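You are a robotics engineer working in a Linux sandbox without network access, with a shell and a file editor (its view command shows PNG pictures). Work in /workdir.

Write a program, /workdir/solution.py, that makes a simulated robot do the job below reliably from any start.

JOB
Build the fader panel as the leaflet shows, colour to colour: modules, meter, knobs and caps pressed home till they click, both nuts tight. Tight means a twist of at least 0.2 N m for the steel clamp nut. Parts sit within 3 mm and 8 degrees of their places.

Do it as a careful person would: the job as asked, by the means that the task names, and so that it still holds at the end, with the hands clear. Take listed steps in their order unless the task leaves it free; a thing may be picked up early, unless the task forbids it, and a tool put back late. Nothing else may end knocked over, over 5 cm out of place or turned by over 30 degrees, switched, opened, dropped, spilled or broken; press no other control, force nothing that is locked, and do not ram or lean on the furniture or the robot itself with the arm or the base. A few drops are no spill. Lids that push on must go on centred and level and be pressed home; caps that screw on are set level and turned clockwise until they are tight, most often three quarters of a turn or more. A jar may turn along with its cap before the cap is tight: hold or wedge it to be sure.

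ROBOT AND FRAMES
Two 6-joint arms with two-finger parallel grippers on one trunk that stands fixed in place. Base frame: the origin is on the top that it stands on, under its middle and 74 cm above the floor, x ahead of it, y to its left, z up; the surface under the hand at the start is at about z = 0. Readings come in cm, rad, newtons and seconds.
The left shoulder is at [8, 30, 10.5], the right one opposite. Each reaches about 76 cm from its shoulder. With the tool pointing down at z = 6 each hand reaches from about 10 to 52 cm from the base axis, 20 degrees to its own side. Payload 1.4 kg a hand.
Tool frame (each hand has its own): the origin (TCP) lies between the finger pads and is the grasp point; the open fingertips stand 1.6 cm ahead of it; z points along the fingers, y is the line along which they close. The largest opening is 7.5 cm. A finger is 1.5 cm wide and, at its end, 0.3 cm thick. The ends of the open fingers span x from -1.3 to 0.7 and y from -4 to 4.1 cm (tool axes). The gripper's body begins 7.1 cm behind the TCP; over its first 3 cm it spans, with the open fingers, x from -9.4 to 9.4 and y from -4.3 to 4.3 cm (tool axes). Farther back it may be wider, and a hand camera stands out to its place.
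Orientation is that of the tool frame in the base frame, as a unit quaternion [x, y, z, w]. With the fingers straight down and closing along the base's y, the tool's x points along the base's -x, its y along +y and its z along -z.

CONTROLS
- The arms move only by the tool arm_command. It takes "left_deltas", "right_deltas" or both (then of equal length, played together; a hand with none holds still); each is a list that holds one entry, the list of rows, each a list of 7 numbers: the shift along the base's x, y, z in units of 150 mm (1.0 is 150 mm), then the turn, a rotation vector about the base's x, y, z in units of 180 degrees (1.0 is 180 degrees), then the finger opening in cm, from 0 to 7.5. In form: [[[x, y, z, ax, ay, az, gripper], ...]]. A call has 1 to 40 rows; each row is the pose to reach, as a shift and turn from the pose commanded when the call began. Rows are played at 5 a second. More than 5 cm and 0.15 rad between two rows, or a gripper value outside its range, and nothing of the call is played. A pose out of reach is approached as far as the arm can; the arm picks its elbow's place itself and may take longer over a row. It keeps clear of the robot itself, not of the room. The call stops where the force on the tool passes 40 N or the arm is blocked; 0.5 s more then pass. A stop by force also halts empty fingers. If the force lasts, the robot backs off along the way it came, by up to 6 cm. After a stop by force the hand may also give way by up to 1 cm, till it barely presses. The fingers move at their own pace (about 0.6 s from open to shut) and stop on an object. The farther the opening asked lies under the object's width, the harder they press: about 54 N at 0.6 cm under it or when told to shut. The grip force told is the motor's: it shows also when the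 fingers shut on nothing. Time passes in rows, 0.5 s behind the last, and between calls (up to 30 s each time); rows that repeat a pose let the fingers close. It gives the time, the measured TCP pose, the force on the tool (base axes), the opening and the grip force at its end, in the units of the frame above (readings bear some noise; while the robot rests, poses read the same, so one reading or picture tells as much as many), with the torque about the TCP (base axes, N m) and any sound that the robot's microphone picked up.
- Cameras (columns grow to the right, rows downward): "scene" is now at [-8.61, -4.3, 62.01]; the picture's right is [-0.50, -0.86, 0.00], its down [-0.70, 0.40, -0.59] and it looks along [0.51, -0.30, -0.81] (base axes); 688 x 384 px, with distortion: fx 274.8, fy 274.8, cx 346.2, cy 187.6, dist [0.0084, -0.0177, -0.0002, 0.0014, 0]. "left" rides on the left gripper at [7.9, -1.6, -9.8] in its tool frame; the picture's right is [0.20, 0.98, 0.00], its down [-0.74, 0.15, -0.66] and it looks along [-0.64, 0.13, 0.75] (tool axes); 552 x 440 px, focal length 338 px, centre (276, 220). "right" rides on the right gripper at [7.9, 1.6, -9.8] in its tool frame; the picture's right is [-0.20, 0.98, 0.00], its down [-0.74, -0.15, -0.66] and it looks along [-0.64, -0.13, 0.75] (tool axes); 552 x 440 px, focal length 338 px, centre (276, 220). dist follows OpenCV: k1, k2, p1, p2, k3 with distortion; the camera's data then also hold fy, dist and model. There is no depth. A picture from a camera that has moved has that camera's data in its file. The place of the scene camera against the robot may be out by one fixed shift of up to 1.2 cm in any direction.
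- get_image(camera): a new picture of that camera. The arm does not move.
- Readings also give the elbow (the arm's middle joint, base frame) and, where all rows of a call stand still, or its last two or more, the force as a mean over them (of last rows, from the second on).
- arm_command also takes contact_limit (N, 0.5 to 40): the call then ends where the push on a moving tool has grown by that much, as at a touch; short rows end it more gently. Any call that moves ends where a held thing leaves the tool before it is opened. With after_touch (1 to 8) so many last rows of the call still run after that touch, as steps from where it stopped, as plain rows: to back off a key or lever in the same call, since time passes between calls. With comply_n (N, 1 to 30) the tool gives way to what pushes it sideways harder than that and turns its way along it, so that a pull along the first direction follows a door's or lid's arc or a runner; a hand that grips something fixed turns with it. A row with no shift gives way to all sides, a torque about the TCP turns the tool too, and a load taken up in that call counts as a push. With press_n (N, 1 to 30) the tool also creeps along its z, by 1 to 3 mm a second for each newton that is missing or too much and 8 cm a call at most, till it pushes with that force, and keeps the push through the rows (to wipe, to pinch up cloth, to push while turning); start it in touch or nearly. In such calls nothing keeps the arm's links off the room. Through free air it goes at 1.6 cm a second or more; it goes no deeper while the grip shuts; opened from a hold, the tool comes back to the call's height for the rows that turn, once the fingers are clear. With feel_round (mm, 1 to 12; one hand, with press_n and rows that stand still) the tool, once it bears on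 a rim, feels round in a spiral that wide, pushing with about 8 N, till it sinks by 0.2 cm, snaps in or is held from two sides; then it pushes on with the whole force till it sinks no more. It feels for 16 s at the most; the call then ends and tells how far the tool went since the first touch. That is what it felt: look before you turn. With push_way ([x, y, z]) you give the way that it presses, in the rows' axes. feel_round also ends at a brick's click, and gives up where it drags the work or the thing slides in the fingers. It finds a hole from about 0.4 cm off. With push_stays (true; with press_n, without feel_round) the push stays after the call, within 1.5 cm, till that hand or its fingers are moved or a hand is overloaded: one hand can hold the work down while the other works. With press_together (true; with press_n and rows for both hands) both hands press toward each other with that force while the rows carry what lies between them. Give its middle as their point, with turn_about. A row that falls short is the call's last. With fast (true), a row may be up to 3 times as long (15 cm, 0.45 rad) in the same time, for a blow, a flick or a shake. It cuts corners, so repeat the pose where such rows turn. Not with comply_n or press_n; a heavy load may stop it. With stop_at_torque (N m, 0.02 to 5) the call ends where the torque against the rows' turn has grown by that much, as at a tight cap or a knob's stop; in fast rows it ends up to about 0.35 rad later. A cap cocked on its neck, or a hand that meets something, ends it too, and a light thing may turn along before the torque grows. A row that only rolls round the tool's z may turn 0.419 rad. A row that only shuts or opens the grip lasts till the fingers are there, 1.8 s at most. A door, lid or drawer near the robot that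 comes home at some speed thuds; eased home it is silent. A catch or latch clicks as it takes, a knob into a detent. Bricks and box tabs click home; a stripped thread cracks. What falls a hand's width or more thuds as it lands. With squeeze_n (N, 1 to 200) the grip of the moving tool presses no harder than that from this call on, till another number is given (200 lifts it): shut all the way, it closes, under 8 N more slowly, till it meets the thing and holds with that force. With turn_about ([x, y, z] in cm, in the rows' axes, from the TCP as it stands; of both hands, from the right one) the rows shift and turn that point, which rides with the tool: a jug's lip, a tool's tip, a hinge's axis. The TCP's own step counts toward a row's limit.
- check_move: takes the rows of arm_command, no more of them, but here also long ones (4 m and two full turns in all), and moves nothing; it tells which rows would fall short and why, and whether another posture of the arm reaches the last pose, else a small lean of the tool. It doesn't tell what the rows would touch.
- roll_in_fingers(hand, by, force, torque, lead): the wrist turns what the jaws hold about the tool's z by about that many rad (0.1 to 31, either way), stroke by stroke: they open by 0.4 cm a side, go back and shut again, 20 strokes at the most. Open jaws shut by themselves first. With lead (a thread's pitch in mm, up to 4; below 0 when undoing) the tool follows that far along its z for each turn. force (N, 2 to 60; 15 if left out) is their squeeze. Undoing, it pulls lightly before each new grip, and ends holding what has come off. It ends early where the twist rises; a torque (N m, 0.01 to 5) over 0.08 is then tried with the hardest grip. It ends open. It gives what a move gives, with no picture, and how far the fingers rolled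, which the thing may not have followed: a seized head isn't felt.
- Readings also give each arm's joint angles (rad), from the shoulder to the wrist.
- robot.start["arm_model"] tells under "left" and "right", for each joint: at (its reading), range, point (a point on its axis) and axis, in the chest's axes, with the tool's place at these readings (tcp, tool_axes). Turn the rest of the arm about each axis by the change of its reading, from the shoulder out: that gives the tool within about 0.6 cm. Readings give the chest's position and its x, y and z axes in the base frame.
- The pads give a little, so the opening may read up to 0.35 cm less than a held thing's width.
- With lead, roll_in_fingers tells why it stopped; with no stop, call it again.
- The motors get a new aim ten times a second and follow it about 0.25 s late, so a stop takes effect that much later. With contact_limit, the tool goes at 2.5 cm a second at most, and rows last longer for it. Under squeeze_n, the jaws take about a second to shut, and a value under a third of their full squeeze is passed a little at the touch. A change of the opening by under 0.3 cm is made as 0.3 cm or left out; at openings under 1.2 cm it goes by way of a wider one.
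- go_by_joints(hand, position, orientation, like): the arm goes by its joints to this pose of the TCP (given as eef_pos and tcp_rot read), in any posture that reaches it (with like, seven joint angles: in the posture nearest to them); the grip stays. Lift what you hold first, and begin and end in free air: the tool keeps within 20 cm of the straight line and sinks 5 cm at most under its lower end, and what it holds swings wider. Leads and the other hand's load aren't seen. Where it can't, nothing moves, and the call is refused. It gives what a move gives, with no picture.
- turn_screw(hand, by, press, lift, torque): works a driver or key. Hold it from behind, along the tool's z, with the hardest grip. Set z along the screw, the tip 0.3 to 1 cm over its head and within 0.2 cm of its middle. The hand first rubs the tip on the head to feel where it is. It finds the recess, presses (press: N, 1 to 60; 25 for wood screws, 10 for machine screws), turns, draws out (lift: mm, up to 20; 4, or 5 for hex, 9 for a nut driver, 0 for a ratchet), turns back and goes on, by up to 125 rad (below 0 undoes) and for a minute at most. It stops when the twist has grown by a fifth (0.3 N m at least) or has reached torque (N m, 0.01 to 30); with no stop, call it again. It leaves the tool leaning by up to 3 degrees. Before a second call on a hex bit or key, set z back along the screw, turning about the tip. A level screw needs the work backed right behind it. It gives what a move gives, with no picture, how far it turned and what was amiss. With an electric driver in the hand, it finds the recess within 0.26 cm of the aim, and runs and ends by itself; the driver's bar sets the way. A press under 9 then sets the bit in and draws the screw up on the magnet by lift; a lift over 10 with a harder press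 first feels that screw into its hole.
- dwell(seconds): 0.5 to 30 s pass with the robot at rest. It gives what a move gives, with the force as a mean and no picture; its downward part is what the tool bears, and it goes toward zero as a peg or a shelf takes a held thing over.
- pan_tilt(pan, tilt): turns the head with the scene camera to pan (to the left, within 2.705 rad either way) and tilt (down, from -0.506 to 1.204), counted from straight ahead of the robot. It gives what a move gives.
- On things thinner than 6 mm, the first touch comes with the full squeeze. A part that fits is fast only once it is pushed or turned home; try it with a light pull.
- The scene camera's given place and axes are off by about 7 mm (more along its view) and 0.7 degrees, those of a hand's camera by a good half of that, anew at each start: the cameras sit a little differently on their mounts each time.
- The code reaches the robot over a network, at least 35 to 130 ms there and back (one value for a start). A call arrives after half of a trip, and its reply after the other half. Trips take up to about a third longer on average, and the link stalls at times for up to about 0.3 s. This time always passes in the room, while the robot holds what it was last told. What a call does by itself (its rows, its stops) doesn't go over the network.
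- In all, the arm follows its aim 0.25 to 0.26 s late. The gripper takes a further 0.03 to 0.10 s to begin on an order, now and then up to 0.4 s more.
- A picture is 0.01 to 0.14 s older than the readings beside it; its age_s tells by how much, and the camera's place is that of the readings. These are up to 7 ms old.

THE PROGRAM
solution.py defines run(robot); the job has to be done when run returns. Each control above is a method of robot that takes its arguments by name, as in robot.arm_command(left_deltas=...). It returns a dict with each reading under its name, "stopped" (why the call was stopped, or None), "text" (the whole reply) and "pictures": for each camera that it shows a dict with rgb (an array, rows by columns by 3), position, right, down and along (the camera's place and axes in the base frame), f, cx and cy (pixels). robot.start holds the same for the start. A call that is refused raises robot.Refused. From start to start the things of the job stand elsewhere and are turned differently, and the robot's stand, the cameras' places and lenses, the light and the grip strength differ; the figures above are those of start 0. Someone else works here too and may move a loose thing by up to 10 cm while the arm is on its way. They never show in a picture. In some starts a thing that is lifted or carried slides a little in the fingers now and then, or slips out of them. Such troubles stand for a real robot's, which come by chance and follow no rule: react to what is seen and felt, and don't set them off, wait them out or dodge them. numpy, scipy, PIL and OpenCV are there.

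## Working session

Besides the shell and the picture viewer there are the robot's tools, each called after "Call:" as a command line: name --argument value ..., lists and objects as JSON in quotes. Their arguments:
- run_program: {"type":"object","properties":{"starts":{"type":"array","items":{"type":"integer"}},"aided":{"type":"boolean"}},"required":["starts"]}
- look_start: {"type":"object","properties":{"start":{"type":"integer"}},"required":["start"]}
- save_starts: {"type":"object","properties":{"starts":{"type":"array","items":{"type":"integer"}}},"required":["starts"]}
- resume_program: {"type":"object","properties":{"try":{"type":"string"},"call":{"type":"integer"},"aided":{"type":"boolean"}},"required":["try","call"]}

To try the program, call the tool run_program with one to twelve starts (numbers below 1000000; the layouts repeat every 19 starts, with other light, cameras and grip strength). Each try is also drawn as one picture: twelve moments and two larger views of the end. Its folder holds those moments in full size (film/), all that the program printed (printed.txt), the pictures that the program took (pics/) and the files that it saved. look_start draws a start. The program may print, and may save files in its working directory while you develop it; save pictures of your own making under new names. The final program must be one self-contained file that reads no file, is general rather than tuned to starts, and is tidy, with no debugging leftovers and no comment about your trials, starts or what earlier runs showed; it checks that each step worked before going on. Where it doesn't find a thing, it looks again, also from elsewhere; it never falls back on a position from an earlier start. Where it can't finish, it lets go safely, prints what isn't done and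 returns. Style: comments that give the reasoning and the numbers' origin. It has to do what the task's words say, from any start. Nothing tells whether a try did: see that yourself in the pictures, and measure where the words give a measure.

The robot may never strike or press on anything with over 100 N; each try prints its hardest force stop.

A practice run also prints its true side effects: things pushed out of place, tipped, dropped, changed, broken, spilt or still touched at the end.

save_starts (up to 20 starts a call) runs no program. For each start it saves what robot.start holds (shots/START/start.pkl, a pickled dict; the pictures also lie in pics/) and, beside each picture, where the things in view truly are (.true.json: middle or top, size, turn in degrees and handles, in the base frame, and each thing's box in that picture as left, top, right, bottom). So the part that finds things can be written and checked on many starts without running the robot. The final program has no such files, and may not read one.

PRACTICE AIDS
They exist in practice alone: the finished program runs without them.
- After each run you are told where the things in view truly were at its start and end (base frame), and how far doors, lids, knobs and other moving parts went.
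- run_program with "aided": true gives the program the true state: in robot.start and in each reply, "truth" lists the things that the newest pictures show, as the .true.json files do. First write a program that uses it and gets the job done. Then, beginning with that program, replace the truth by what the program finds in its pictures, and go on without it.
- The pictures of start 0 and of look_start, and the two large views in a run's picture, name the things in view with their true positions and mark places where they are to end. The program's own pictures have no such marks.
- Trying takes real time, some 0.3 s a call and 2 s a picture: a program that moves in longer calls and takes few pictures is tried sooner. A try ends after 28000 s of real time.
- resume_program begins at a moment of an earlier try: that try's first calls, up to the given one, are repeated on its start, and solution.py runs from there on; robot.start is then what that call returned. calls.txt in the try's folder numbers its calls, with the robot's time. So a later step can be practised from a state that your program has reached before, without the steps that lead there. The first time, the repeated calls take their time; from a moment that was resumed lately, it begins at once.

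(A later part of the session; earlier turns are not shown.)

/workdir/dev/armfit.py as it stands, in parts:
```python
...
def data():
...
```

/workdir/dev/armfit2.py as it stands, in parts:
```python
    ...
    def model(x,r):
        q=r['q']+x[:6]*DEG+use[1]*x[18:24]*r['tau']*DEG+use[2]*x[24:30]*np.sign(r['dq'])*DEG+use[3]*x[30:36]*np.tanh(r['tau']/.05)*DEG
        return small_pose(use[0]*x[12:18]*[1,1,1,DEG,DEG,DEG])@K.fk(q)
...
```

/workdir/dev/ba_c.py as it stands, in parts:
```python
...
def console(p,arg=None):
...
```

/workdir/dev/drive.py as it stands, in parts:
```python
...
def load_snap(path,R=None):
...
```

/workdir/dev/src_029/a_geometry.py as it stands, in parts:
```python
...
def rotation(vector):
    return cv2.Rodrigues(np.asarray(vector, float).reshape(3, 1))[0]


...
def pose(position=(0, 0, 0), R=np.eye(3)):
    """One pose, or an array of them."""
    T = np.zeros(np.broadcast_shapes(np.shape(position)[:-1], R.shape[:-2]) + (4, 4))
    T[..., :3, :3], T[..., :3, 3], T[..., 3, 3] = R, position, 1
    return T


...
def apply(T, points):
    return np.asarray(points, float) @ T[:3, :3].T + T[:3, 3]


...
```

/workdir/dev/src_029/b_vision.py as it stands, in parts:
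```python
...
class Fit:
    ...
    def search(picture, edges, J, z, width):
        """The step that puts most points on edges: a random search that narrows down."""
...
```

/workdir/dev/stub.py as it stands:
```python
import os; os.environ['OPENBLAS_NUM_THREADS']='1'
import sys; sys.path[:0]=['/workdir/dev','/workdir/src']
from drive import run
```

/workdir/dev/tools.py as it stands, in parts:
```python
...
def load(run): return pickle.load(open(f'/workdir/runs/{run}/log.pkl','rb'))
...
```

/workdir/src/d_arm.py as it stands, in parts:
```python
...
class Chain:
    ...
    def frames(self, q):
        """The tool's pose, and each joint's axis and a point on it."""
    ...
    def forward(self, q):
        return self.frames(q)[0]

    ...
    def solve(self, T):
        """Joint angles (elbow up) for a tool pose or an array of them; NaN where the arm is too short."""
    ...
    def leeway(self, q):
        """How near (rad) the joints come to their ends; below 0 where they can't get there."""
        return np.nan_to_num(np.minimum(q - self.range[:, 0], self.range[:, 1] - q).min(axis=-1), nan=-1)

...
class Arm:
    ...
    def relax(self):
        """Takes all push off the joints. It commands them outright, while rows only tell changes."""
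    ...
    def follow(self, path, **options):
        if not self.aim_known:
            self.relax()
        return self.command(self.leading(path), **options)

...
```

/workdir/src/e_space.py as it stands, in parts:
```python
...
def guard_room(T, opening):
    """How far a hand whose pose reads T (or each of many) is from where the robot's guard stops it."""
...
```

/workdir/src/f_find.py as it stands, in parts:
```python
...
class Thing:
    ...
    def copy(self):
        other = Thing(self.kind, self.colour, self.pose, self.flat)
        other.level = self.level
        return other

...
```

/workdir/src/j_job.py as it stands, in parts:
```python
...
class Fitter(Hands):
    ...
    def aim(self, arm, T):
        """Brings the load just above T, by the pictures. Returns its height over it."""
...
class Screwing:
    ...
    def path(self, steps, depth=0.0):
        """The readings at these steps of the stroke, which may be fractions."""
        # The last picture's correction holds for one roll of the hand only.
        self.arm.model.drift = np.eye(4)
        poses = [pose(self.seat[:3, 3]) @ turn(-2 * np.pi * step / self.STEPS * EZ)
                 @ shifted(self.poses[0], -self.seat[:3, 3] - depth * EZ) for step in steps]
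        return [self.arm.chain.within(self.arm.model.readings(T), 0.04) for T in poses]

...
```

View /workdir/view/a.png

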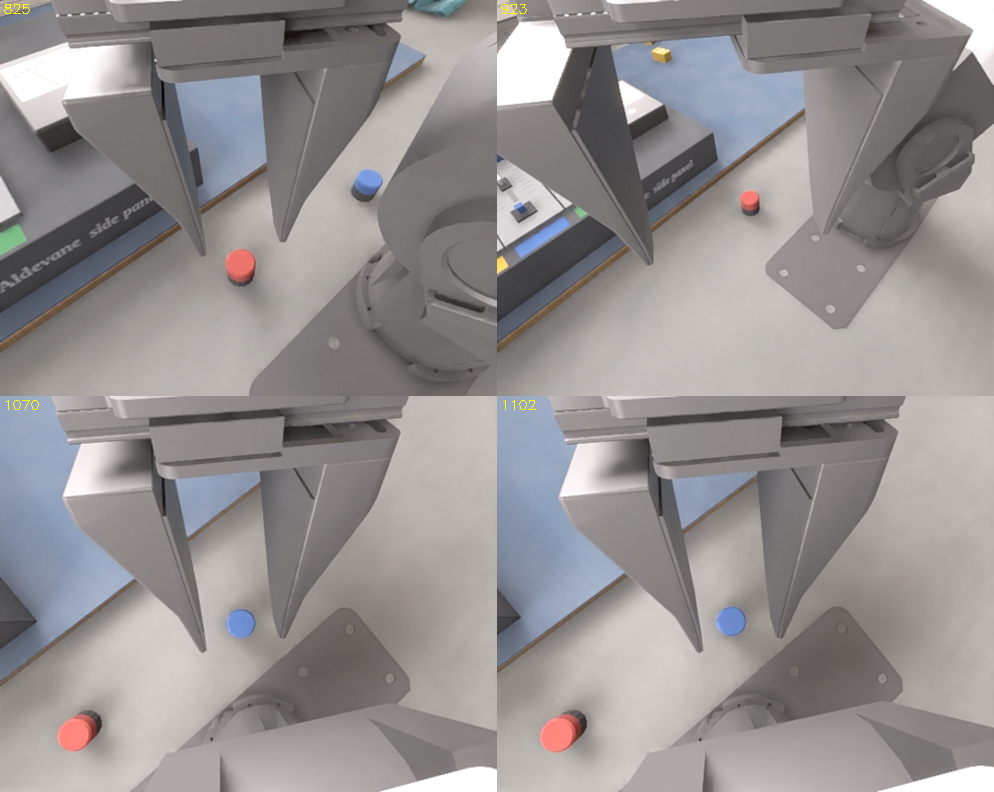

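```bash
cd /workdir && cat dev/t_m.py; python3 dev/t_m.py 034_start23 1066 1084; python3 - <<'E'
import sys; sys.path[:0]=['/workdir/dev','/workdir/src']
from drive import *
job=load_snap('/workdir/runs/034_start23/snap_1062.pkl')
a=job.arms[1]; print(a.chain.range.T); print(a.model.value[:6]/DEG,a.model.value[6:12], job.bench.console[:3,3]); print(a.chain.frames(a.chain.square)[2], a.chain.forward(a.chain.square)[:3,3])
E
```

```text
import sys,pickle; sys.path[:0]=['/workdir/dev','/workdir/src']
import numpy as np
np.set_printoptions(precision=3,suppress=True,linewidth=200)
run,a,b=sys.argv[1],int(sys.argv[2]),int(sys.argv[3])
with open(f'/workdir/runs/{run}/moves.pkl','rb') as f:
    while True:
        try: m=pickle.load(f)
        except EOFError: break
        if a<=m['n']<=b: print(m['n'],m['hand'],len(m['aims']),'aim',m['aims'][-1],'q1',m['q1'],'lead',m['aims'][-1]-m['q1'],m['force'],m['stopped'],m['o'])
1068 right 15 aim [-0.484  0.189  2.238  1.438  1.548 -0.   ] q1 [-0.482  0.178  2.231  1.449  1.543  0.005] lead [-0.002  0.011  0.007 -0.011  0.005 -0.005] [-0.42  0.04  1.2 ] None {}
1074 right 4 aim [-0.48   0.292  2.306  1.262  1.568 -0.003] q1 [-0.482  0.279  2.29   1.321  1.555  0.   ] lead [ 0.002  0.013  0.016 -0.059  0.013 -0.003] [ 5.72 -2.51  4.77] None {}
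1076 right 1 aim [-0.48   0.279  2.31   1.259  1.556  0.002] q1 [-0.482  0.279  2.29   1.321  1.555  0.   ] lead [ 0.002 -0.     0.02  -0.062  0.001  0.002] [ 6.6 -3.8  4.5] None {}
1077 right 1 aim [-0.48   0.279  2.314  1.255  1.556  0.002] q1 [-0.482  0.279  2.29   1.321  1.553  0.   ] lead [ 0.002 -0.     0.024 -0.066  0.003  0.002] [ 8.1 -4.4  4.5] None {}
1078 right 1 aim [-0.49   0.279  2.318  1.251  1.554  0.002] q1 [-0.483  0.278  2.292  1.319  1.553  0.002] lead [-0.007  0.001  0.026 -0.068  0.001  0.   ] [ 8.9 -4.8  5.5] None {}
1080 right 1 aim [-0.482  0.278  2.293  1.312  1.554  0.004] q1 [-0.482  0.279  2.29   1.323  1.553  0.   ] lead [ 0.    -0.001  0.003 -0.011  0.001  0.004] [ 2.33 -1.34  1.1 ] None {}
1081 right 4 aim [-0.481  0.186  2.221  1.462  1.554  0.002] q1 [-0.483  0.199  2.231  1.447  1.553  0.   ] lead [ 0.002 -0.013 -0.01   0.015  0.001  0.002] [-0.37  0.43 -1.47] None {}
1083 right 37 aim [ 0.001 -0.565  2.358  1.44   1.61   1.98 ] q1 [-0.475  0.037  2.244  1.464  1.56   0.009] lead [ 0.476 -0.602  0.114 -0.024  0.05   1.971] [ 2.1 -2.6 -1.1] None {}
[[-2.58 -1.54  0.03 -1.54  0.03 -2.06]
 [ 3.02  2.06  3.05  1.54  3.11  2.06]]
[ 0.13 -0.07 -0.15 -3.24 -0.63  1.59] [-1.91  0.15 -0.31 -0.01 -0.01 -0.01] [29.29 -8.13  0.  ]
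[[  6.   -29.99   6.39]
 [  8.   -29.99  10.48]
 [  8.   -29.99  36.88]
 [ 32.5  -29.99  42.88]
 [ 39.9  -29.99  46.83]
 [ 43.44 -30.    42.88]] [ 56.54 -29.99  38.48]
```

```bash
cd /workdir && cat dev/t_guard2.py; ls dev; ls runs/024* runs/023*| head -30; cat dev/x.py | head -60
```

```text
import os; os.environ['OPENBLAS_NUM_THREADS']='1'
import pickle,numpy as np,itertools
from scipy.optimize import minimize
np.set_printoptions(precision=1,suppress=True,linewidth=200)
G,F,Y,T,J=pickle.load(open('/tmp/g.pkl','rb'))
def dist(p,soft=0):
    S=p[:20].reshape(5,4); pts=[];rs=[]
    for k,(x,y,z,r) in enumerate(S):
        for s in (1,-1): pts.append(np.c_[0*G+x,s*(y*(k<3)+(G/2 if k<2 else 0*G)),0*G+z]); rs.append(r)
    P=np.einsum('nij,knj->kni',T[:,:3,:3],np.array(pts))+T[:,:3,3]; r=np.array(rs)[:,None]
    def cap(a,b,R):
        a,b=np.array(a,float),np.array(b,float); t=np.clip((P-a)@(b-a)/((b-a)@(b-a)),0,1)
        return np.linalg.norm(P-a-t[...,None]*(b-a),axis=-1)-R
    D=[cap((0,0,0),(0,0,p[20]),p[21]),cap((0,0,0),(0,0,70),2),cap((6,30,0),(6,30,p[22]),p[23]),cap((6,30-p[24],p[25]),(6,30+p[24],p[25]),p[26])]
    D=np.concatenate([d-r for d in D])
    return -soft*np.log(np.exp(-D/soft).sum(0)) if soft else D.min(0)
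p0=np.array([0,0,-.5,2.5, -3,0,-5,3.5, -7,3,-8,3.5, 7.5,0,-9,2, -4.4,0,-18,3.5, 5,5, 9,5.5, 8,2,3.]); p=p0
for w in (.7,.35,.2):
    p=minimize(lambda p:np.logaddexp(0,dist(p,w/4)/w*(2*Y-1)).sum()+.2*((p-p0)**2).sum(),p,method='L-BFGS-B',options=dict(maxiter=50)).x
p=p.round(1); d=dist(p); e=((d<0)!=Y).sum(); print(e,p[:20].reshape(5,4),p[20:]); print('  ',np.sort(d[(d<0)!=Y]))
__pycache__
armdata.pkl
armfit.py
armfit2.py
ba0.py
ba_b.py
ba_c.py
ba_f.py
ba_m.py
ba_n.py
ba_p.py
ba_s.py
base.py
build.py
console.pkl
crops.py
data.py
drive.py
exp.py
fkres.py
kin.py
kin2.py
m1.py
mont.py
probe.py
resume.txt
scene.pkl
show.py
src_029
step.py
step2.py
stop.txt
stub.py
sum.py
survey_exp.py
t_bar.py
t_console.py
t_guard.py
t_guard2.py
t_hold.py
t_id.py
t_m.py
t_moves.py
t_notice.py
t_plan.py
t_see.py
t_still.py
t_stuck.py
t_stuck2.py
t_wide.py
tools.py
top.py
tri.py
tri2.py
v.py
vb.py
x.py
x1.py
x2.py
x3.py
x4.py
x5.py
x_ring.py
zoom.py
zoomt.py
runs/023_start2:
calls.txt
dev.txt
film
film.png
pics
printed.txt
solution.py

runs/024_start2:
calls.txt
film
film.png
guard.pkl
pics
printed.txt
solution.py
from j_job import *
from base import say
E2=np.eye(6)[1]
def lever(arm,q,point): return -arm.chain.jacobian(q, apply(arm.chain.forward(q), point))[2,1]
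def lifted(arm,T,h):
    """pose of the load from which the shoulder alone lowers it by h to T"""
    hold=arm.load.hold; q=arm.model.readings(T@inverse(hold))
    return arm.model.tool(q-h/lever(arm,q,hold[:3,3])*E2)@hold
def dip(arm,d,n=1):
    q=arm.here; s=d/lever(arm,q,arm.load.hold[:3,3])*E2
    return arm.follow([q+s*k/n for k in range(1,n+1)],free=False)
def aim(job,arm,T,tol=0.05,tries=7):
    load=arm.load
    reach = np.ptp(load.thing.kind.corners, axis=0) / 2
    twist = np.minimum(0.07 / np.array([reach[1], reach[0], reach.max()]), 1.5 * DEG) * (2, 2, 1)
    for attempt in range(tries):
        job.look(arm); miss=gap(T,arm.tool@load.hold)
        say('  aim',miss[:3],miss[3:]/DEG)
        if np.linalg.norm(miss/np.r_[tol,tol,0.12,1.5*twist])<1.3: return
        goal=T@inverse(load.hold)
        if np.linalg.norm(miss[:3])>0.5: job.glide(arm,goal)
        arm.settle(goal,(0.8*tol,0.8*tol,0.1),twist,load.hold[:3,3],tries=4)
def measure(job,arm,target,tag):
    drift=arm.model.drift
    job.look(arm,pressing=True); T=arm.tool@arm.load.hold; arm.model.drift=drift
    m=gap(target,T); say(' ##',tag,m[:3],'z',round(T[2,3],2),m[3:]/DEG,'F',arm.force,'hold',apply(arm.load.hold,arm.load.point),'op',arm.opening)
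    return T
def fetch(job,kind,colour,x,y):
    home=job.bench.console@flat_pose(x,y,kind.seat)
    for _ in range(3):
        arm,move=job.take(kind,colour,home)
        target=job.planner.way_home(arm,home) if move.direct else None
        if target is not None: return arm,target
        job.lay_down(arm,home)
```

```bash
cd /workdir && cat > dev/x_guard.py <<'E'
import sys; sys.path[:0]=['/workdir/dev','/workdir/src']
from j_job import *
import pickle
def run(robot):
    rng=np.random.default_rng(int(robot.start['right_eef_pos'][0]*1000)); data=[]
    arms=[Arm(robot,h) for h in ('left','right')]
    for a in arms:
        a.relax(); s=np.sign(a.chain.foot[1])*a.chain.sign[0]
        a.follow([np.array([s*0.2,0.0,1.6,1.3,np.pi/2,0])]); a.relax()
    for n in range(1500):
        arm=arms[int(rng.random()<0.8)]; ch=arm.chain; side=np.sign(ch.foot[1])
        mast=rng.random()<0.3
        while True:
            R=rotation(rng.uniform(-np.pi,np.pi)*EZ); 
            if mast:
                az=side*rng.uniform(-1.7,1.9); c=np.zeros(3)
            else:
                az=side*rng.uniform(-2.0,1.3); c=ch.foot*(1,1,0)
            out=np.array([np.cos(az),np.sin(az),0]); tan=np.cross(EZ,out)
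            R=rotation(tan*rng.uniform(-12,42)*DEG+out*rng.normal()*10*DEG)@R@DOWN
            z=rng.uniform(0.5,4) if rng.random()<0.5 else rng.uniform(4,18)
            P=np.array([pose(c+out*r+z*EZ,R) for r in np.linspace(24,4,34)])
            Q=ch.solve(P); ok=ch.leeway(Q)>0.02
            if ok[0] and guard_room(P[0],7.5)>2.5:
                k=np.cumprod(ok).sum()
                if guard_room(P[k-1],5)<1.5: break
        arm.grip=float(rng.choice([1.5,2.5,3.2,3.2,4.5,7.5]))
        mid=Q[0].copy(); mid[1:5]=arm.aim[1:5]
        rows=[arm.aim+(mid-arm.aim)*s for s in (.33,.67,1)]+[mid+(Q[0]-mid)*s for s in (.5,)]+list(Q[:k])
        try: t=robot.check_move(**arm.rows(rows))['text']
        except robot.Refused as e: t='REFUSED '+str(e)
        data.append((arm.hand,mast,arm.grip,np.array(rows),t))
    pickle.dump((data,{a.hand:a.chain for a in arms}),open('guard.pkl','wb'))
E
cat > solution.py <<'E'
import os; os.environ['OPENBLAS_NUM_THREADS']='1'
import sys; sys.path[:0]=['/workdir/dev','/workdir/src']
from x_guard import run
E
```

```text
(no output)
```

Call:
run_program --starts '[2,4]' --aided true

```text
start 2: the program ran to its end; ended at 157 s after 1510 calls; force stops 0; side effects: none; picture: runs/035_start2/film.png
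truly, at the start (base frame, cm): module clamp bar middle [46.5, -13.5, 2.3], turned -90.0 degrees; red channel module middle [29.5, -36.5, 3.1], turned -90.0 degrees; red fader cap middle [11.5, 4.8, 0.7], turned -144.0 degrees; red square keycap middle [30.0, 23.2, 1.6], turned -96.0 degrees; yellow channel module middle [29.5, -44.5, 3.1], turned -90.0 degrees; yellow gain knob middle [40.3, 22.0, 1.9], turned -115.0 degrees; yellow fader cap middle [39.0, -49.3, 1.7], turned -99.0 degrees; yellow square keycap middle [49.3, -39.1, 1.6], turned -57.0 degrees; blue channel module middle [29.5, 11.5, 3.1], turned -90.0 degrees; blue fader cap middle [40.9, -45.8, 1.7], turned -57.0 degrees; blue square keycap middle [34.1, 33.1, 0.6], turned -16.0 degrees; green channel module middle [29.5, 3.5, 3.1], turned -90.0 degrees; green gain knob middle [47.1, 26.0, 0.9], turned -156.0 degrees; green fader cap middle [46.1, -54.2, 1.7], turned 69.0 degrees; green square keycap middle [7.0, 6.9, 0.6], turned -108.0 degrees; needle meter middle [45.7, -30.5, 2.8], turned -90.0 degrees
truly, at the end (base frame, cm): module clamp bar middle [46.5, -13.5, 2.3], turned -90.0 degrees; red channel module middle [29.5, -36.5, 3.1], turned -90.0 degrees; red fader cap middle [11.5, 4.8, 0.7], turned -144.0 degrees; red square keycap middle [30.0, 23.2, 1.6], turned -96.0 degrees; yellow channel module middle [29.5, -44.5, 3.1], turned -90.0 degrees; yellow gain knob middle [40.3, 22.0, 1.9], turned -115.0 degrees; yellow fader cap middle [39.0, -49.3, 1.7], turned -99.0 degrees; yellow square keycap middle [49.3, -39.1, 1.6], turned -57.0 degrees; blue channel module middle [29.5, 11.5, 3.1], turned -90.0 degrees; blue fader cap middle [40.9, -45.8, 1.7], turned -57.0 degrees; blue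 square keycap middle [34.1, 33.1, 0.6], turned -16.0 degrees; green channel module middle [29.5, 3.5, 3.1], turned -90.0 degrees; green gain knob middle [47.1, 26.0, 0.9], turned -156.0 degrees; green fader cap middle [46.1, -54.2, 1.7], turned 69.0 degrees; green square keycap middle [7.0, 6.9, 0.6], turned -108.0 degrees; needle meter middle [45.7, -30.5, 2.8], turned -90.0 degrees

start 4: the program ran to its end; ended at 122 s after 1510 calls; force stops 0; side effects: none; picture: runs/035_start4/film.png
truly, at the start (base frame, cm): module clamp bar middle [46.5, -8.5, 2.3], turned -90.0 degrees; red channel module middle [30.5, -29.4, 3.1], turned 93.0 degrees; red gain knob middle [13.9, -23.8, 0.9], turned 28.0 degrees; red fader cap middle [13.0, 16.6, 0.7], turned 77.0 degrees; red square keycap middle [51.4, 15.1, 1.0], turned -77.0 degrees; yellow channel module middle [29.5, -39.5, 3.1], turned -90.0 degrees; yellow gain knob middle [47.9, 19.9, 1.9], turned -8.0 degrees; yellow fader cap middle [41.5, -35.2, 1.7], turned -80.0 degrees; yellow square keycap middle [48.0, -37.7, 1.6], turned 107.0 degrees; blue channel module middle [29.5, 16.5, 3.1], turned -90.0 degrees; blue fader cap middle [46.5, -42.0, 1.7], turned 86.0 degrees; blue square keycap middle [30.1, 38.5, 0.6], turned 12.0 degrees; green channel module middle [29.5, 8.5, 3.1], turned -90.0 degrees; green gain knob middle [50.2, 25.8, 1.9], turned 106.0 degrees; green fader cap middle [41.9, -48.8, 1.7], turned -43.0 degrees; green square keycap middle [16.8, 7.3, 1.0], turned 4.0 degrees
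truly, at the end (base frame, cm): module clamp bar middle [46.5, -8.5, 2.3], turned -90.0 degrees; red channel module middle [30.5, -29.4, 3.1], turned 93.0 degrees; red gain knob middle [13.9, -23.8, 0.9], turned 28.0 degrees; red fader cap middle [13.0, 16.6, 0.7], turned 77.0 degrees; red square keycap middle [51.4, 15.1, 1.0], turned -77.0 degrees; yellow channel module middle [29.5, -39.5, 3.1], turned -90.0 degrees; yellow gain knob middle [47.9, 19.9, 1.9], turned -8.0 degrees; yellow fader cap middle [41.5, -35.2, 1.7], turned -80.0 degrees; yellow square keycap middle [48.0, -37.7, 1.6], turned 107.0 degrees; blue channel module middle [29.5, 16.5, 3.1], turned -90.0 degrees; blue fader cap middle [46.5, -42.0, 1.7], turned 86.0 degrees; blue square keycap middle [30.1, 38.5, 0.6], turned 12.0 degrees; green channel module middle [29.5, 8.5, 3.1], turned -90.0 degrees; green gain knob middle [50.2, 25.8, 1.9], turned 106.0 degrees; green fader cap middle [41.9, -48.8, 1.7], turned -43.0 degrees; green square keycap middle [16.8, 7.3, 1.0], turned 4.0 degrees
```

```bash
cd /workdir && cp dev/stub.py solution.py
python3 - <<'E'
import sys; sys.path[:0]=['/workdir/dev','/workdir/src']
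from j_job import *
import pickle,collections
data,ch=pickle.load(open('/workdir/runs/035_start2/guard.pkl','rb'))
for d in data[:12]: print(d[:3],len(d[3]),d[4][:330].replace('\n',' | '))
print(collections.Counter(re.sub(r'[\d.]+','#',re.sub(r'row [\d, ]+','row N',d[4]))[:200] for d in data).most_common(14))
E
```

```text
('right', False, 3.2) 32 right hand would fall short: row 27, 28, 29, 30, 31, 32 (row 27: the arm would meet the robot's body; short by 0.3 cm and 0.0 rad; no clear posture reaches the last pose from here)
('right', True, 3.2) 38 right hand would fall short: row 32, 33, 34, 35, 36, 37, 38 (row 32: the arm would meet the robot's body; short by 0.8 cm and 0.0 rad; no clear posture reaches the last pose from here; it does with the tool turned by [-0.017, 0.244, 0.07] rad about the base axes)
('right', False, 3.2) 38 right hand would fall short: row 26, 27, 28, 29, 30, 31, 32, 33, 34, 35, 36, 37, 38 (row 26: the arm would meet the robot's body; short by 0.8 cm and 0.0 rad; no clear posture reaches the last pose from here)
('right', True, 3.2) 38 right hand would fall short: row 32, 33, 34, 35, 36, 37, 38 (row 32: the arm would meet the robot's body; short by 0.8 cm and 0.0 rad; no clear posture reaches the last pose from here)
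('right', False, 3.2) 38 right hand would fall short: row 33, 34, 35, 36, 37, 38 (row 33: the arm would meet the robot's body; short by 0.9 cm and 0.0 rad; no clear posture reaches the last pose from here)
('right', False, 2.5) 38 right hand would fall short: row 23, 24, 25, 26, 27, 28, 29, 30, 31, 32, 33, 34, 35, 36, 37, 38 (row 23: the arm would meet the robot's body; short by 0.5 cm and 0.0 rad; no clear posture reaches the last pose from here)
('right', False, 4.5) 38 right hand would fall short: row 23, 24, 25, 26, 27, 28, 29, 30, 31, 32, 33, 34, 35, 36, 37, 38 (row 23: the arm would meet the robot's body; short by 0.4 cm and 0.0 rad; no clear posture reaches the last pose from here)
('right', False, 3.2) 38 right hand would fall short: row 21, 22, 23, 24, 25, 26, 27, 28, 29, 30, 31, 32, 33, 34, 35, 36, 37, 38 (row 21: the arm would meet the robot's body; short by 0.4 cm and 0.0 rad; no clear posture reaches the last pose from here)
('right', True, 3.2) 38 right hand would fall short: row 28, 29, 30, 31, 32, 33, 34, 35, 36, 37, 38 (row 28: the arm would meet the robot's body; short by 0.5 cm and 0.0 rad; no clear posture reaches the last pose from here)
('right', True, 2.5) 38 right hand would fall short: row 32, 33, 34, 35, 36, 37, 38 (row 32: the arm would meet the robot's body; short by 0.6 cm and 0.0 rad; no clear posture reaches the last pose from here)
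('right', False, 7.5) 29 every row is in reach
('right', False, 4.5) 38 right hand would fall short: row 31, 32, 33, 34, 35, 36, 37, 38 (row 31: the arm would meet the robot's body; short by 0.4 cm and 0.0 rad; no clear posture reaches the last pose from here)
[("right hand would fall short: row N(row N: the arm would meet the robot's body; short by # cm and # rad; no clear posture reaches the last pose from here)", 1086), ("left hand would fall short: row N(row N: the arm would meet the robot's body; short by # cm and # rad; no clear posture reaches the last pose from here)", 257), ('every row is in reach', 61), ("right hand would fall short: row N(row N: the arm would meet the robot's body; short by # cm and # rad; no clear posture reaches the last pose from here; it does with the tool turned by [-#, #, #] rad", 21), ("right hand would fall short: row N(row N: the arm would meet the robot's body; short by # cm and # rad; no clear posture reaches the last pose from here; it does with the tool turned by [#, #, #] rad ", 17), ('right hand would fall short: row N(row N: joint # at its end (# is at the shoulder); short by # cm and # rad; no clear posture reaches the last pose from here)', 10), ("right hand would fall short: row N(row N: the arm would meet the robot's body; short by # cm and # rad; no clear posture reaches the last pose from here; it does with the tool turned by [#, #, -#] rad", 10), ("right hand would fall short: row N(row N: the arm would meet the robot's body; short by # cm and # rad; no clear posture reaches the last pose from here; it does with the tool turned by [-#, #, -#] ra", 9), ('right hand would fall short: row N(row N: joint #, # at its end (# is at the shoulder); short by # cm and # rad; no clear posture reaches the last pose from here)', 7), ('left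 hand would fall short: row N(row N: joint # at its end (# is at the shoulder); short by # cm and # rad; no clear posture reaches the last pose from here)', 4), ("right hand would fall short: row N(row N: the arm would meet the robot's body; short by # cm and # rad; no clear posture reaches the last pose from here; it does with the tool turned by [-#, -#, #] ra", 3), ('right hand would fall short: row N(row N: joint #, # at its end (# is at the shoulder); short by # cm and # rad; no clear posture reaches the last pose from here; it does with the tool turned by [#, #', 3), ("left hand would fall short: row N(row N: the arm would meet the robot's body; short by # cm and # rad; no clear posture reaches the last pose from here; it does with the tool turned by [-#, #, -#] rad", 2), ("left hand would fall short: row N(row N: the arm would meet the robot's body; short by # cm and # rad; no clear posture reaches the last pose from here; it does with the tool turned by [#, #, #] rad a", 2)]
```

```bash
cd /workdir && cat > dev/t_guard3.py <<'E'
import os; os.environ['OPENBLAS_NUM_THREADS']='1'
import sys; sys.path[:0]=['/workdir/dev','/workdir/src']
from j_job import *
import pickle
def load():
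    out=[]
    for run in ('035_start2','035_start4'):
        data,chs=pickle.load(open(f'/workdir/runs/{run}/guard.pkl','rb'))
        for hand,mast,g,rows,t in data:
            ch=chs[hand]; m=re.search(r"short: row (\d+).*?\(row \d+: the arm would meet the robot's body; short by ([\d.]+) cm and ([\d.]+)",t)
            if not m: continue
            k,s,a=int(m[1])-1,float(m[2]),float(m[3])
            if k<6 or s>1.0 or a>0.02: continue
            q=rows[k]+(rows[k-1]-rows[k])*s/0.606
            T,axes,pts=ch.frames(q); M=np.diag([1,-1,1,1.]) if hand=='left' else np.eye(4)
            out.append(dict(hand=hand,mast=mast,g=g,q=q,T=T,Tm=M@T@M,pts=apply(M,pts),old=guard_room(T,g),s=s))
    return out
if __name__=='__main__':
    D=load(); pickle.dump(D,open('/tmp/guard3.pkl','wb'))
    for mast in (0,1):
        o=np.array([d['old'] for d in D if d['mast']==mast]); print(mast,len(o),np.percentile(o,[0,1,5,25,50,75,95,99,100]).round(2))
    for g in (1.5,2.5,3.2,4.5,7.5):
        o=np.array([d['old'] for d in D if d['g']==g]); print(g,len(o),np.percentile(o,[0,1,5,25,50,75,95,99,100]).round(2))
    for d in sorted(D,key=lambda d:-d['old'])[:25]: print(d['hand'],d['mast'],d['g'],d['q'].round(2),d['T'][:3,3].round(1),round(d['old'],1))
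E
python3 dev/t_guard3.py
```

```text
0 2047 [-4.14 -2.8  -1.67  0.1   1.16  1.85  2.57  3.06  3.63]
1 739 [-3.09 -2.18 -1.55 -0.4   0.41  1.31  2.5   3.03  3.7 ]
1.5 480 [-3.55 -2.75 -1.46  0.07  0.92  1.57  2.64  3.11  3.63]
2.5 476 [-2.49 -2.12 -1.21  0.18  1.24  1.89  2.65  3.31  3.7 ]
3.2 910 [-3.73 -2.59 -1.49  0.25  1.37  1.97  2.59  3.01  3.48]
4.5 469 [-4.11 -2.79 -1.66 -0.    1.18  1.78  2.48  2.94  3.09]
7.5 451 [-4.14 -3.04 -2.04 -0.7  -0.01  0.67  2.02  2.65  3.19]
right True 2.5 [ 1.15  0.51  1.82  1.09  0.89 -0.59] [ 9.3 -1.6  1. ] 3.7
left True 2.5 [ 1.1   0.27  2.05  0.89  0.98 -0.01] [9.2 3.4 2.7] 3.7
right False 1.5 [ 1.17  0.05  2.18  1.35  1.48 -0.98] [ 13.3 -18.3   5.7] 3.6
left False 2.5 [ 0.92 -0.14  2.37  1.12  1.66 -0.39] [16.1 22.1  3.9] 3.6
right False 3.2 [-0.19 -0.04  2.39  1.05  1.72 -0.37] [ 17.6 -36.3   2.2] 3.5
right False 2.5 [ 0.24 -0.2   2.4   1.07  1.65 -0.43] [ 19.4 -29.9   3.7] 3.4
right True 2.5 [ 1.16  0.38  1.95  0.98  1.06 -0.04] [ 8.8 -3.5  1.5] 3.3
right False 2.5 [-1.17 -0.25  2.32  1.31  1.67  1.3 ] [ 13.5 -40.8   6.1] 3.3
right True 3.2 [ 1.25  0.44  1.7   1.12  1.15 -0.18] [9.8 0.5 4. ] 3.3
right False 1.5 [-0.95 -0.09  2.25  1.42  1.4  -1.79] [ 13.  -42.1   5.6] 3.3
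right False 3.2 [ 0.82 -0.4   2.33  1.14  1.79 -0.18] [ 19.  -22.6   8.1] 3.2
right False 7.5 [ 0.46 -0.12  2.39  0.98  1.81 -0.28] [ 21.5 -28.    2.9] 3.2
right False 3.2 [ 1.01  0.02  2.22  1.35  1.54 -0.75] [ 14.5 -21.2   6.1] 3.2
right False 1.5 [ 0.97 -0.09  2.3   1.34  1.69  1.92] [ 12.5 -16.8   3.9] 3.2
right True 2.5 [1.08 0.21 2.16 0.81 1.04 0.41] [ 8.6 -4.1  2.3] 3.2
left False 1.5 [-0.99 -0.23  2.34  1.34  1.46 -1.92] [11.9 43.2  5.1] 3.1
left False 1.5 [-0.7  -0.2   2.38  1.09  1.54 -0.45] [15.4 39.7  3.9] 3.1
right False 1.5 [-0.92 -0.07  2.3   1.24  1.64  0.61] [ 14.5 -38.9   4.8] 3.1
right False 4.5 [ 0.74 -0.12  2.33  1.15  1.6  -0.28] [ 16.5 -22.7   4.4] 3.1
left False 1.5 [ 1.04  0.24  2.21  1.29  1.71 -0.28] [14.8 21.9  3.9] 3.1
right False 3.2 [ 0.2  -0.37  2.4   1.13  1.55 -0.49] [ 18.9 -29.1   5.6] 3.1
right False 2.5 [ 1.51 -0.31  2.35  1.24  1.66 -1.12] [ 12.2 -17.    6.7] 3.1
right False 4.5 [ 0.83 -0.17  2.48  1.    1.74 -0.46] [ 17.6 -24.4   2. ] 3.1
right True 2.5 [ 1.23  0.35  1.85  1.09  1.2  -0.02] [ 9.5 -2.8  3.7] 3.1
right False 4.5 [ 1.04 -0.59  2.43  1.15  1.73 -0.45] [ 16.1 -21.8   7.8] 3.1
```

```bash
cd /workdir && python3 - <<'E'
import sys; sys.path[:0]=['/workdir/dev','/workdir/src']
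from j_job import *
import pickle
D=pickle.load(open('/tmp/guard3.pkl','rb'))
for g in (1.5,2.5,3.2,4.5,7.5):
    o=np.array([guard_room(d['T'],7.5) for d in D if d['g']==g]); print(g,len(o),np.percentile(o,[0,1,5,25,50,75,95,99,100]).round(2))
E
cat runs/024_start2/solution.py | head -50; cat dev/t_guard.py | head -30
```

```text
1.5 480 [-3.96 -3.17 -2.09 -0.72  0.    0.59  1.72  2.52  3.11]
2.5 476 [-3.74 -2.96 -1.85 -0.6   0.1   0.66  1.89  2.52  2.97]
3.2 910 [-3.77 -2.97 -1.91 -0.65  0.12  0.7   2.12  2.68  3.19]
4.5 469 [-3.99 -3.45 -1.98 -0.64  0.2   0.82  2.07  2.63  2.79]
7.5 451 [-4.14 -3.04 -2.04 -0.7  -0.01  0.67  2.02  2.65  3.19]
import os; os.environ['OPENBLAS_NUM_THREADS']='1'
import sys; sys.path[:0]=['/workdir/dev','/workdir/src']
from probe import run
import sys,pickle,re,collections; sys.path[:0]=['/workdir/dev','/workdir/src']
from j_job import *
np.set_printoptions(precision=2,suppress=True,linewidth=200,legacy='1.25')
data,am,cp,ca=pickle.load(open('/workdir/runs/024_start2/guard.pkl','rb'))
chain=Chain({'arm_model':am,'chest position':cp,'chest axes':ca},'left')
if __name__=='__main__':
    print(collections.Counter(re.sub(r'[-\d.,\[\] ]+',' ',t) for g,f,q,t in data).most_common(12))
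    from scipy.optimize import minimize
    S=[]
    for g,f,qs,t in data:
        if t.startswith('every'): S.append((g,f,qs[-1],0))
        elif 'body' in t and 'no clear' in t: S.append((g,f,qs[-1],1))
    G,F,Y=(np.array([s[k] for s in S]) for k in (0,1,3)); T=np.array([chain.forward(s[2]) for s in S]); J=np.array([chain.frames(s[2])[2] for s in S])
    print(len(S),[(f,g,round(Y[(F==f)&(G==g)].mean(),2)) for f in (0,1) for g in (3,7.5)])
    # where are free and blocked TCPs / body centres
    im=np.full((900,1500,3),255,np.uint8)
    pts={'tcp':(0,0,0),'body':(-4.4,0,-9),'cam':(7.9,-1.6,-9.8)}
    for c,(name,p) in enumerate(pts.items()):
        P=T[:,:3,:3]@np.array(p,float)+T[:,:3,3]
        for f in (0,1):
            r=np.linalg.norm(P[:,:2]-(6*f,30*f),axis=1)
            for k in range(0,31,5):
                cv2.line(im,(20+500*c+15*k,450*f+10),(20+500*c+15*k,450*f+440),(220,220,220)); cv2.line(im,(20+500*c,450*f+440-13*k),(480+500*c,450*f+440-13*k),(220,220,220))
            for i in np.flatnonzero(F==f): cv2.circle(im,(int(20+500*c+15*r[i]),int(450*f+440-13*P[i,2])),3 if G[i]>4 else 2,(0,0,255) if Y[i] else (0,160,0),-1)
            cv2.putText(im,name+(' foot' if f else ' mast'),(30+500*c,450*f+30),0,.7,(0,0,0))
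    cv2.imwrite('/workdir/view/a.png',im)
    pickle.dump((G,F,Y,T,J),open('/tmp/g.pkl','wb'))
```

```bash
cd /workdir && sed -i 's/        arm.grip=float(rng.choice(\[1.5,2.5,3.2,3.2,4.5,7.5\]))/        arm.grip=arm.opening/; s/    for n in range(1500):/    for n in range(1500):\n        if n%500==0:\n            for a in arms: a.set_grip((3.2,1.6,4.6)[n\/\/500]); a.set_grip(a.grip)/' dev/x_guard.py && sed -n 8,16p dev/x_guard.py && cat > solution.py <<'E'
import os; os.environ['OPENBLAS_NUM_THREADS']='1'
import sys; sys.path[:0]=['/workdir/dev','/workdir/src']
from x_guard import run
E
```

```text
        a.relax(); s=np.sign(a.chain.foot[1])*a.chain.sign[0]
        a.follow([np.array([s*0.2,0.0,1.6,1.3,np.pi/2,0])]); a.relax()
    for n in range(1500):
        if n%500==0:
            for a in arms: a.set_grip((3.2,1.6,4.6)[n//500]); a.set_grip(a.grip)
        arm=arms[int(rng.random()<0.8)]; ch=arm.chain; side=np.sign(ch.foot[1])
        mast=rng.random()<0.3
        while True:
            R=rotation(rng.uniform(-np.pi,np.pi)*EZ); 
```

Call:
run_program --starts '[7]' --aided true

```text
start 7: the program ran to its end; ended at 210 s after 1522 calls; force stops 0; side effects: none; picture: runs/036_start7/film.png
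truly, at the start (base frame, cm): module clamp bar middle [46.5, -13.5, 2.3], turned -90.0 degrees; red channel module middle [29.5, -36.5, 3.1], turned -90.0 degrees; red gain knob middle [26.7, -49.4, 1.9], turned -58.0 degrees; red fader cap middle [13.7, 6.2, 0.7], turned 135.0 degrees; red square keycap middle [32.8, 31.5, 0.6], turned 17.0 degrees; yellow channel module middle [29.5, -44.5, 3.1], turned -90.0 degrees; yellow gain knob middle [50.3, 7.1, 1.9], turned 75.0 degrees; yellow fader cap middle [36.2, -52.8, 1.7], turned -39.0 degrees; yellow square keycap middle [46.7, -51.1, 1.6], turned -25.0 degrees; blue channel module middle [29.5, 11.5, 3.1], turned -90.0 degrees; blue gain knob middle [16.9, -33.8, 0.8], turned -91.0 degrees; blue fader cap middle [51.5, -48.8, 1.2], turned 114.0 degrees; blue square keycap middle [45.8, 24.5, 1.0], turned 80.0 degrees; green channel module middle [29.5, 3.5, 3.1], turned -90.0 degrees; green gain knob middle [45.4, 27.6, 0.9], turned -10.0 degrees; green fader cap middle [45.7, -56.4, 1.7], turned -135.0 degrees
truly, at the end (base frame, cm): module clamp bar middle [46.5, -13.5, 2.3], turned -90.0 degrees; red channel module middle [29.5, -36.5, 3.1], turned -90.0 degrees; red gain knob middle [26.7, -49.4, 1.9], turned -58.0 degrees; red fader cap middle [13.7, 6.2, 0.7], turned 135.0 degrees; red square keycap middle [32.8, 31.5, 0.6], turned 17.0 degrees; yellow channel module middle [29.5, -44.5, 3.1], turned -90.0 degrees; yellow gain knob middle [50.3, 7.1, 1.9], turned 75.0 degrees; yellow fader cap middle [36.2, -52.8, 1.7], turned -39.0 degrees; yellow square keycap middle [46.7, -51.1, 1.6], turned -25.0 degrees; blue channel module middle [29.5, 11.5, 3.1], turned -90.0 degrees; blue gain knob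 middle [16.9, -33.8, 0.8], turned -91.0 degrees; blue fader cap middle [51.5, -48.8, 1.2], turned 114.0 degrees; blue square keycap middle [45.8, 24.5, 1.0], turned 80.0 degrees; green channel module middle [29.5, 3.5, 3.1], turned -90.0 degrees; green gain knob middle [45.4, 27.6, 0.9], turned -10.0 degrees; green fader cap middle [45.7, -56.4, 1.7], turned -135.0 degrees
```

```bash
cd /workdir && cp dev/stub.py solution.py
sed -i "s/for run in ('035_start2','035_start4'):/for run in ('035_start2','035_start4','036_start7'):/; s/            ch=chs\[hand\]; m=/            g=7.5 if run<'036' else round(g,1); ch=chs[hand]; m=/" dev/t_guard3.py && python3 - <<'E'
import sys; sys.path[:0]=['/workdir/dev','/workdir/src']
from t_guard3 import *
D=load(); pickle.dump(D,open('/tmp/guard3.pkl','wb'))
for g in sorted({d['g'] for d in D}):
    o=np.array([guard_room(d['T'],7.5) for d in D if d['g']==g]); print(g,len(o),np.percentile(o,[0,1,5,25,50,75,95,99,100]).round(2))
E
```

```text
1.6 445 [-5.14 -4.38 -3.43 -2.4  -1.47 -0.62  1.43  2.61  2.96]
3.2 448 [-4.88 -3.71 -3.02 -1.82 -1.13 -0.39  1.87  2.53  2.92]
4.6 456 [-4.42 -3.37 -2.43 -1.47 -0.8  -0.1   1.95  2.66  3.53]
7.5 2786 [-4.14 -3.1  -1.98 -0.66  0.09  0.69  2.02  2.62  3.19]
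```

```bash
cd /workdir && cat > dev/t_guard4.py <<'E'
import os; os.environ['OPENBLAS_NUM_THREADS']='1'
import pickle,numpy as np,sys
from scipy.optimize import least_squares
np.set_printoptions(precision=1,suppress=True,linewidth=200)
D=pickle.load(open('/tmp/guard3.pkl','rb'))
T=np.array([d['Tm'] for d in D]); G=np.array([d['g'] for d in D]); PT=np.array([d['pts'] for d in D]); MAST=np.array([d['mast'] for d in D])
R,t=T[:,:3,:3],T[:,:3,3]
FOOT=np.array([6,-30,0.]); head=PT[:,2,:2]-PT[:,0,:2]
hd=PT[:,1,:2]-PT[:,0,:2]; hd/=np.linalg.norm(hd,axis=1)[:,None]
up=PT[:,2]-PT[:,1]; up/=np.linalg.norm(up,axis=1)[:,None]
side=np.c_[-hd[:,1],hd[:,0],0*G]; fw=np.cross(side,up)
RS=np.stack([np.c_[hd,0*G],side,np.tile([0,0,1.],(len(G),1))],axis=2); RU=np.stack([fw,side,up],axis=2)
def rbox(P,b):
    q=np.abs(P-b[:3])-np.abs(b[3:6]); return np.linalg.norm(np.maximum(q,0),axis=-1)+np.minimum(q.max(-1),0)-b[6]
def body(P,B,idx=slice(None)):
    """P: k,n,3"""
    out=[]
    for frame,b in B:
        if frame=='mast': L=P
        elif frame=='foot': L=P-FOOT
        elif frame=='sh': L=np.einsum('nji,knj->kni',RS[idx],P-FOOT)
        else: L=np.einsum('nji,knj->kni',RU[idx],P-PT[idx,1])
        out.append(rbox(L,b))
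    return np.array(out)
def points(H,idx=slice(None)):
    P=[];r=[];o=[]
    for k,(mode,h) in enumerate(H):
        for s in ((1,-1) if mode in('finger','pair') else (1,)):
            l=np.c_[0*G[idx]+h[0],s*(h[1]+(G[idx]/2 if mode=='finger' else 0*G[idx])),0*G[idx]+h[2]]
            P.append(np.einsum('nij,nj->ni',R[idx],l)+t[idx]); r.append(h[3]); o.append(k)
    return np.array(P),np.array(r),np.array(o)
def dist(H,B,soft=0,full=False):
    P,r,o=points(H); d=body(P,B)-r[None,:,None]
    if full: return d,o
    d=d.reshape(-1,len(G)); m=d.min(0)
    return m-soft*np.log(np.exp(-(d-m)/soft).sum(0)) if soft else m
def pack(H,B): return np.concatenate([h for _,h in H]+[b for _,b in B])
def unpack(p,H,B): return [(m,p[4*i:4*i+4]) for i,(m,_) in enumerate(H)],[(f,p[4*len(H)+7*i:][:7]) for i,(f,_) in enumerate(B)]
def fit(H,B,soft,iters=25,reg=0.15):
    p0=pack(H,B); p=p0.copy(); lam=1e-2
    def res(p):
        h,b=unpack(p,H,B); return dist(h,b,soft)
    def cost(r,p): return (2*0.09*(np.sqrt(1+r*r/0.09)-1)).sum()+reg**2*((p-p0)**2).sum()
    for it in range(iters):
        h,b=unpack(p,H,B); P,rad,o=points(h); d=body(P,b)-rad[None,:,None]; m=d.min((0,1)); w=np.exp(-(d-m)/soft); S=w.sum((0,1)); r=m-soft*np.log(S); w/=S
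        J=np.zeros((len(G),len(p))); e=1e-3
        for i,(mode,v) in enumerate(h):
            for c in range(3):
                v2=v.copy(); v2[c]+=e; P2,_,_=points([(mode,v2)]); J[:,4*i+c]=(w[:,o==i]*(body(P2,b)-v[3]-d[:,o==i])).sum((0,1))/e
            J[:,4*i+3]=-w[:,o==i].sum((0,1))
        for i,(f,v) in enumerate(b):
            for c in range(6):
                v2=v.copy(); v2[c]+=e; J[:,4*len(h)+7*i+c]=(w[i]*(body(P,[(f,v2)])[0]-rad[:,None]-d[i])).sum(0)/e
            J[:,4*len(h)+7*i+6]=-w[i].sum(0)
        W=1/np.sqrt(1+r*r/0.09); A=J.T@(J*W[:,None])+reg**2*np.eye(len(p)); g=J.T@(W*r)+reg**2*(p-p0); c0=cost(r,p)
        for _ in range(8):
            q=p-np.linalg.solve(A+lam*np.eye(len(p))*10,g)
            if cost(res(q),q)<c0: p=q; lam/=3; break
            lam*=5
        else: break
    return unpack(p,H,B)
def show(H,B):
    d,o=dist(H,B,full=True); m=d.min((0,1)); k=d.reshape(-1,len(G)).argmin(0); bi,hi=k//len(o),o[k%len(o)]
    for i,(mode,h) in enumerate(H): print(mode,h,(hi==i).sum())
    for i,(f,b) in enumerate(B): print(f,b,(bi==i).sum())
    for mast in (0,1): print(mast,np.percentile(m[MAST==mast],[0,1,5,25,50,75,95,99,100]).round(2).tolist())
if __name__=='__main__':
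    a=lambda *v: np.array(v,float)
    H=[('finger',a(0,0,1,.5)),('finger',a(0,1,-3,1)),('finger',a(0,1.5,-6,1)),('finger',a(-5,0,-5,1)),('finger',a(-7,0,-7,1)),('pair',a(-8,4,-8,1)),('pair',a(0,4,-8,1)),('pair',a(-8,3,-12,1)),('pair',a(0,3,-12,1)),
       ('one',a(8,3,-9,1)),('one',a(8,0,-9,1)),('one',a(8,3,-13,1)),('one',a(8,0,-13,1)),('one',a(-4.4,0,-15,3.5)),('one',a(-4.4,0,-20,3.5))]
    B=[('mast',a(0,0,0,2,2,5,4)),('mast',a(0,0,0,.5,.5,70,3)),('foot',a(0,0,0,3,9,5,1.5)),('sh',a(1,0,9,2,2,2,3)),('up',a(0,0,13,1,1,13,3))]
    for soft in (.5,.25,.1): H,B=fit(H,B,soft,15)
    show(H,B); pickle.dump((H,B),open('/tmp/gfit.pkl','wb'))
E
time python3 dev/t_guard4.py
```

```text
finger [0.1 0.1 0.3 0.8] 1108
finger [ 0.2  1.1 -3.7  0.9] 431
finger [-0.2  1.7 -6.3  1.3] 613
finger [-2.9  0.4 -1.9  1.1] 384
finger [-6.4  0.6 -6.2  2.3] 468
pair [-10.1   4.9  -8.8   1.1] 66
pair [-0.7  3.4 -8.3  1.1] 82
pair [-10.4   1.6 -11.9   1.1] 47
pair [  0.4   2.4 -12.6   0.3] 3
one [ 8.1  2.4 -8.4  1.2] 540
one [ 9.5  1.7 -9.7  0.6] 254
one [  9.3   3.7 -13.6   0.8] 59
one [  7.4   0.1 -14.2   1.5] 73
one [ -5.    0.1 -14.    2.5] 6
one [ -4.5  -0.2 -19.7   1.4] 1
mast [ 0.2 -0.1 -0.4 -0.  -0.   4.6  5.1] 754
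mast [ 0.2  0.3  0.   3.9  2.  70.  -2.4] 318
foot [-0.4  0.2  0.1  2.   8.3  5.1  2.4] 1030
sh [ 0.5  0.3 10.5  1.5  0.   0.4  4.7] 1873
up [-0.6  0.3 13.6  0.4  0.6 12.4  3.2] 160
0 [-2.78, -1.08, -0.49, -0.15, 0.01, 0.16, 0.47, 0.71, 1.14]
1 [-1.76, -1.12, -0.74, -0.24, -0.0, 0.25, 0.76, 1.35, 5.73]
real	0m25.868s
user	0m25.265s
sys	0m0.555s
```

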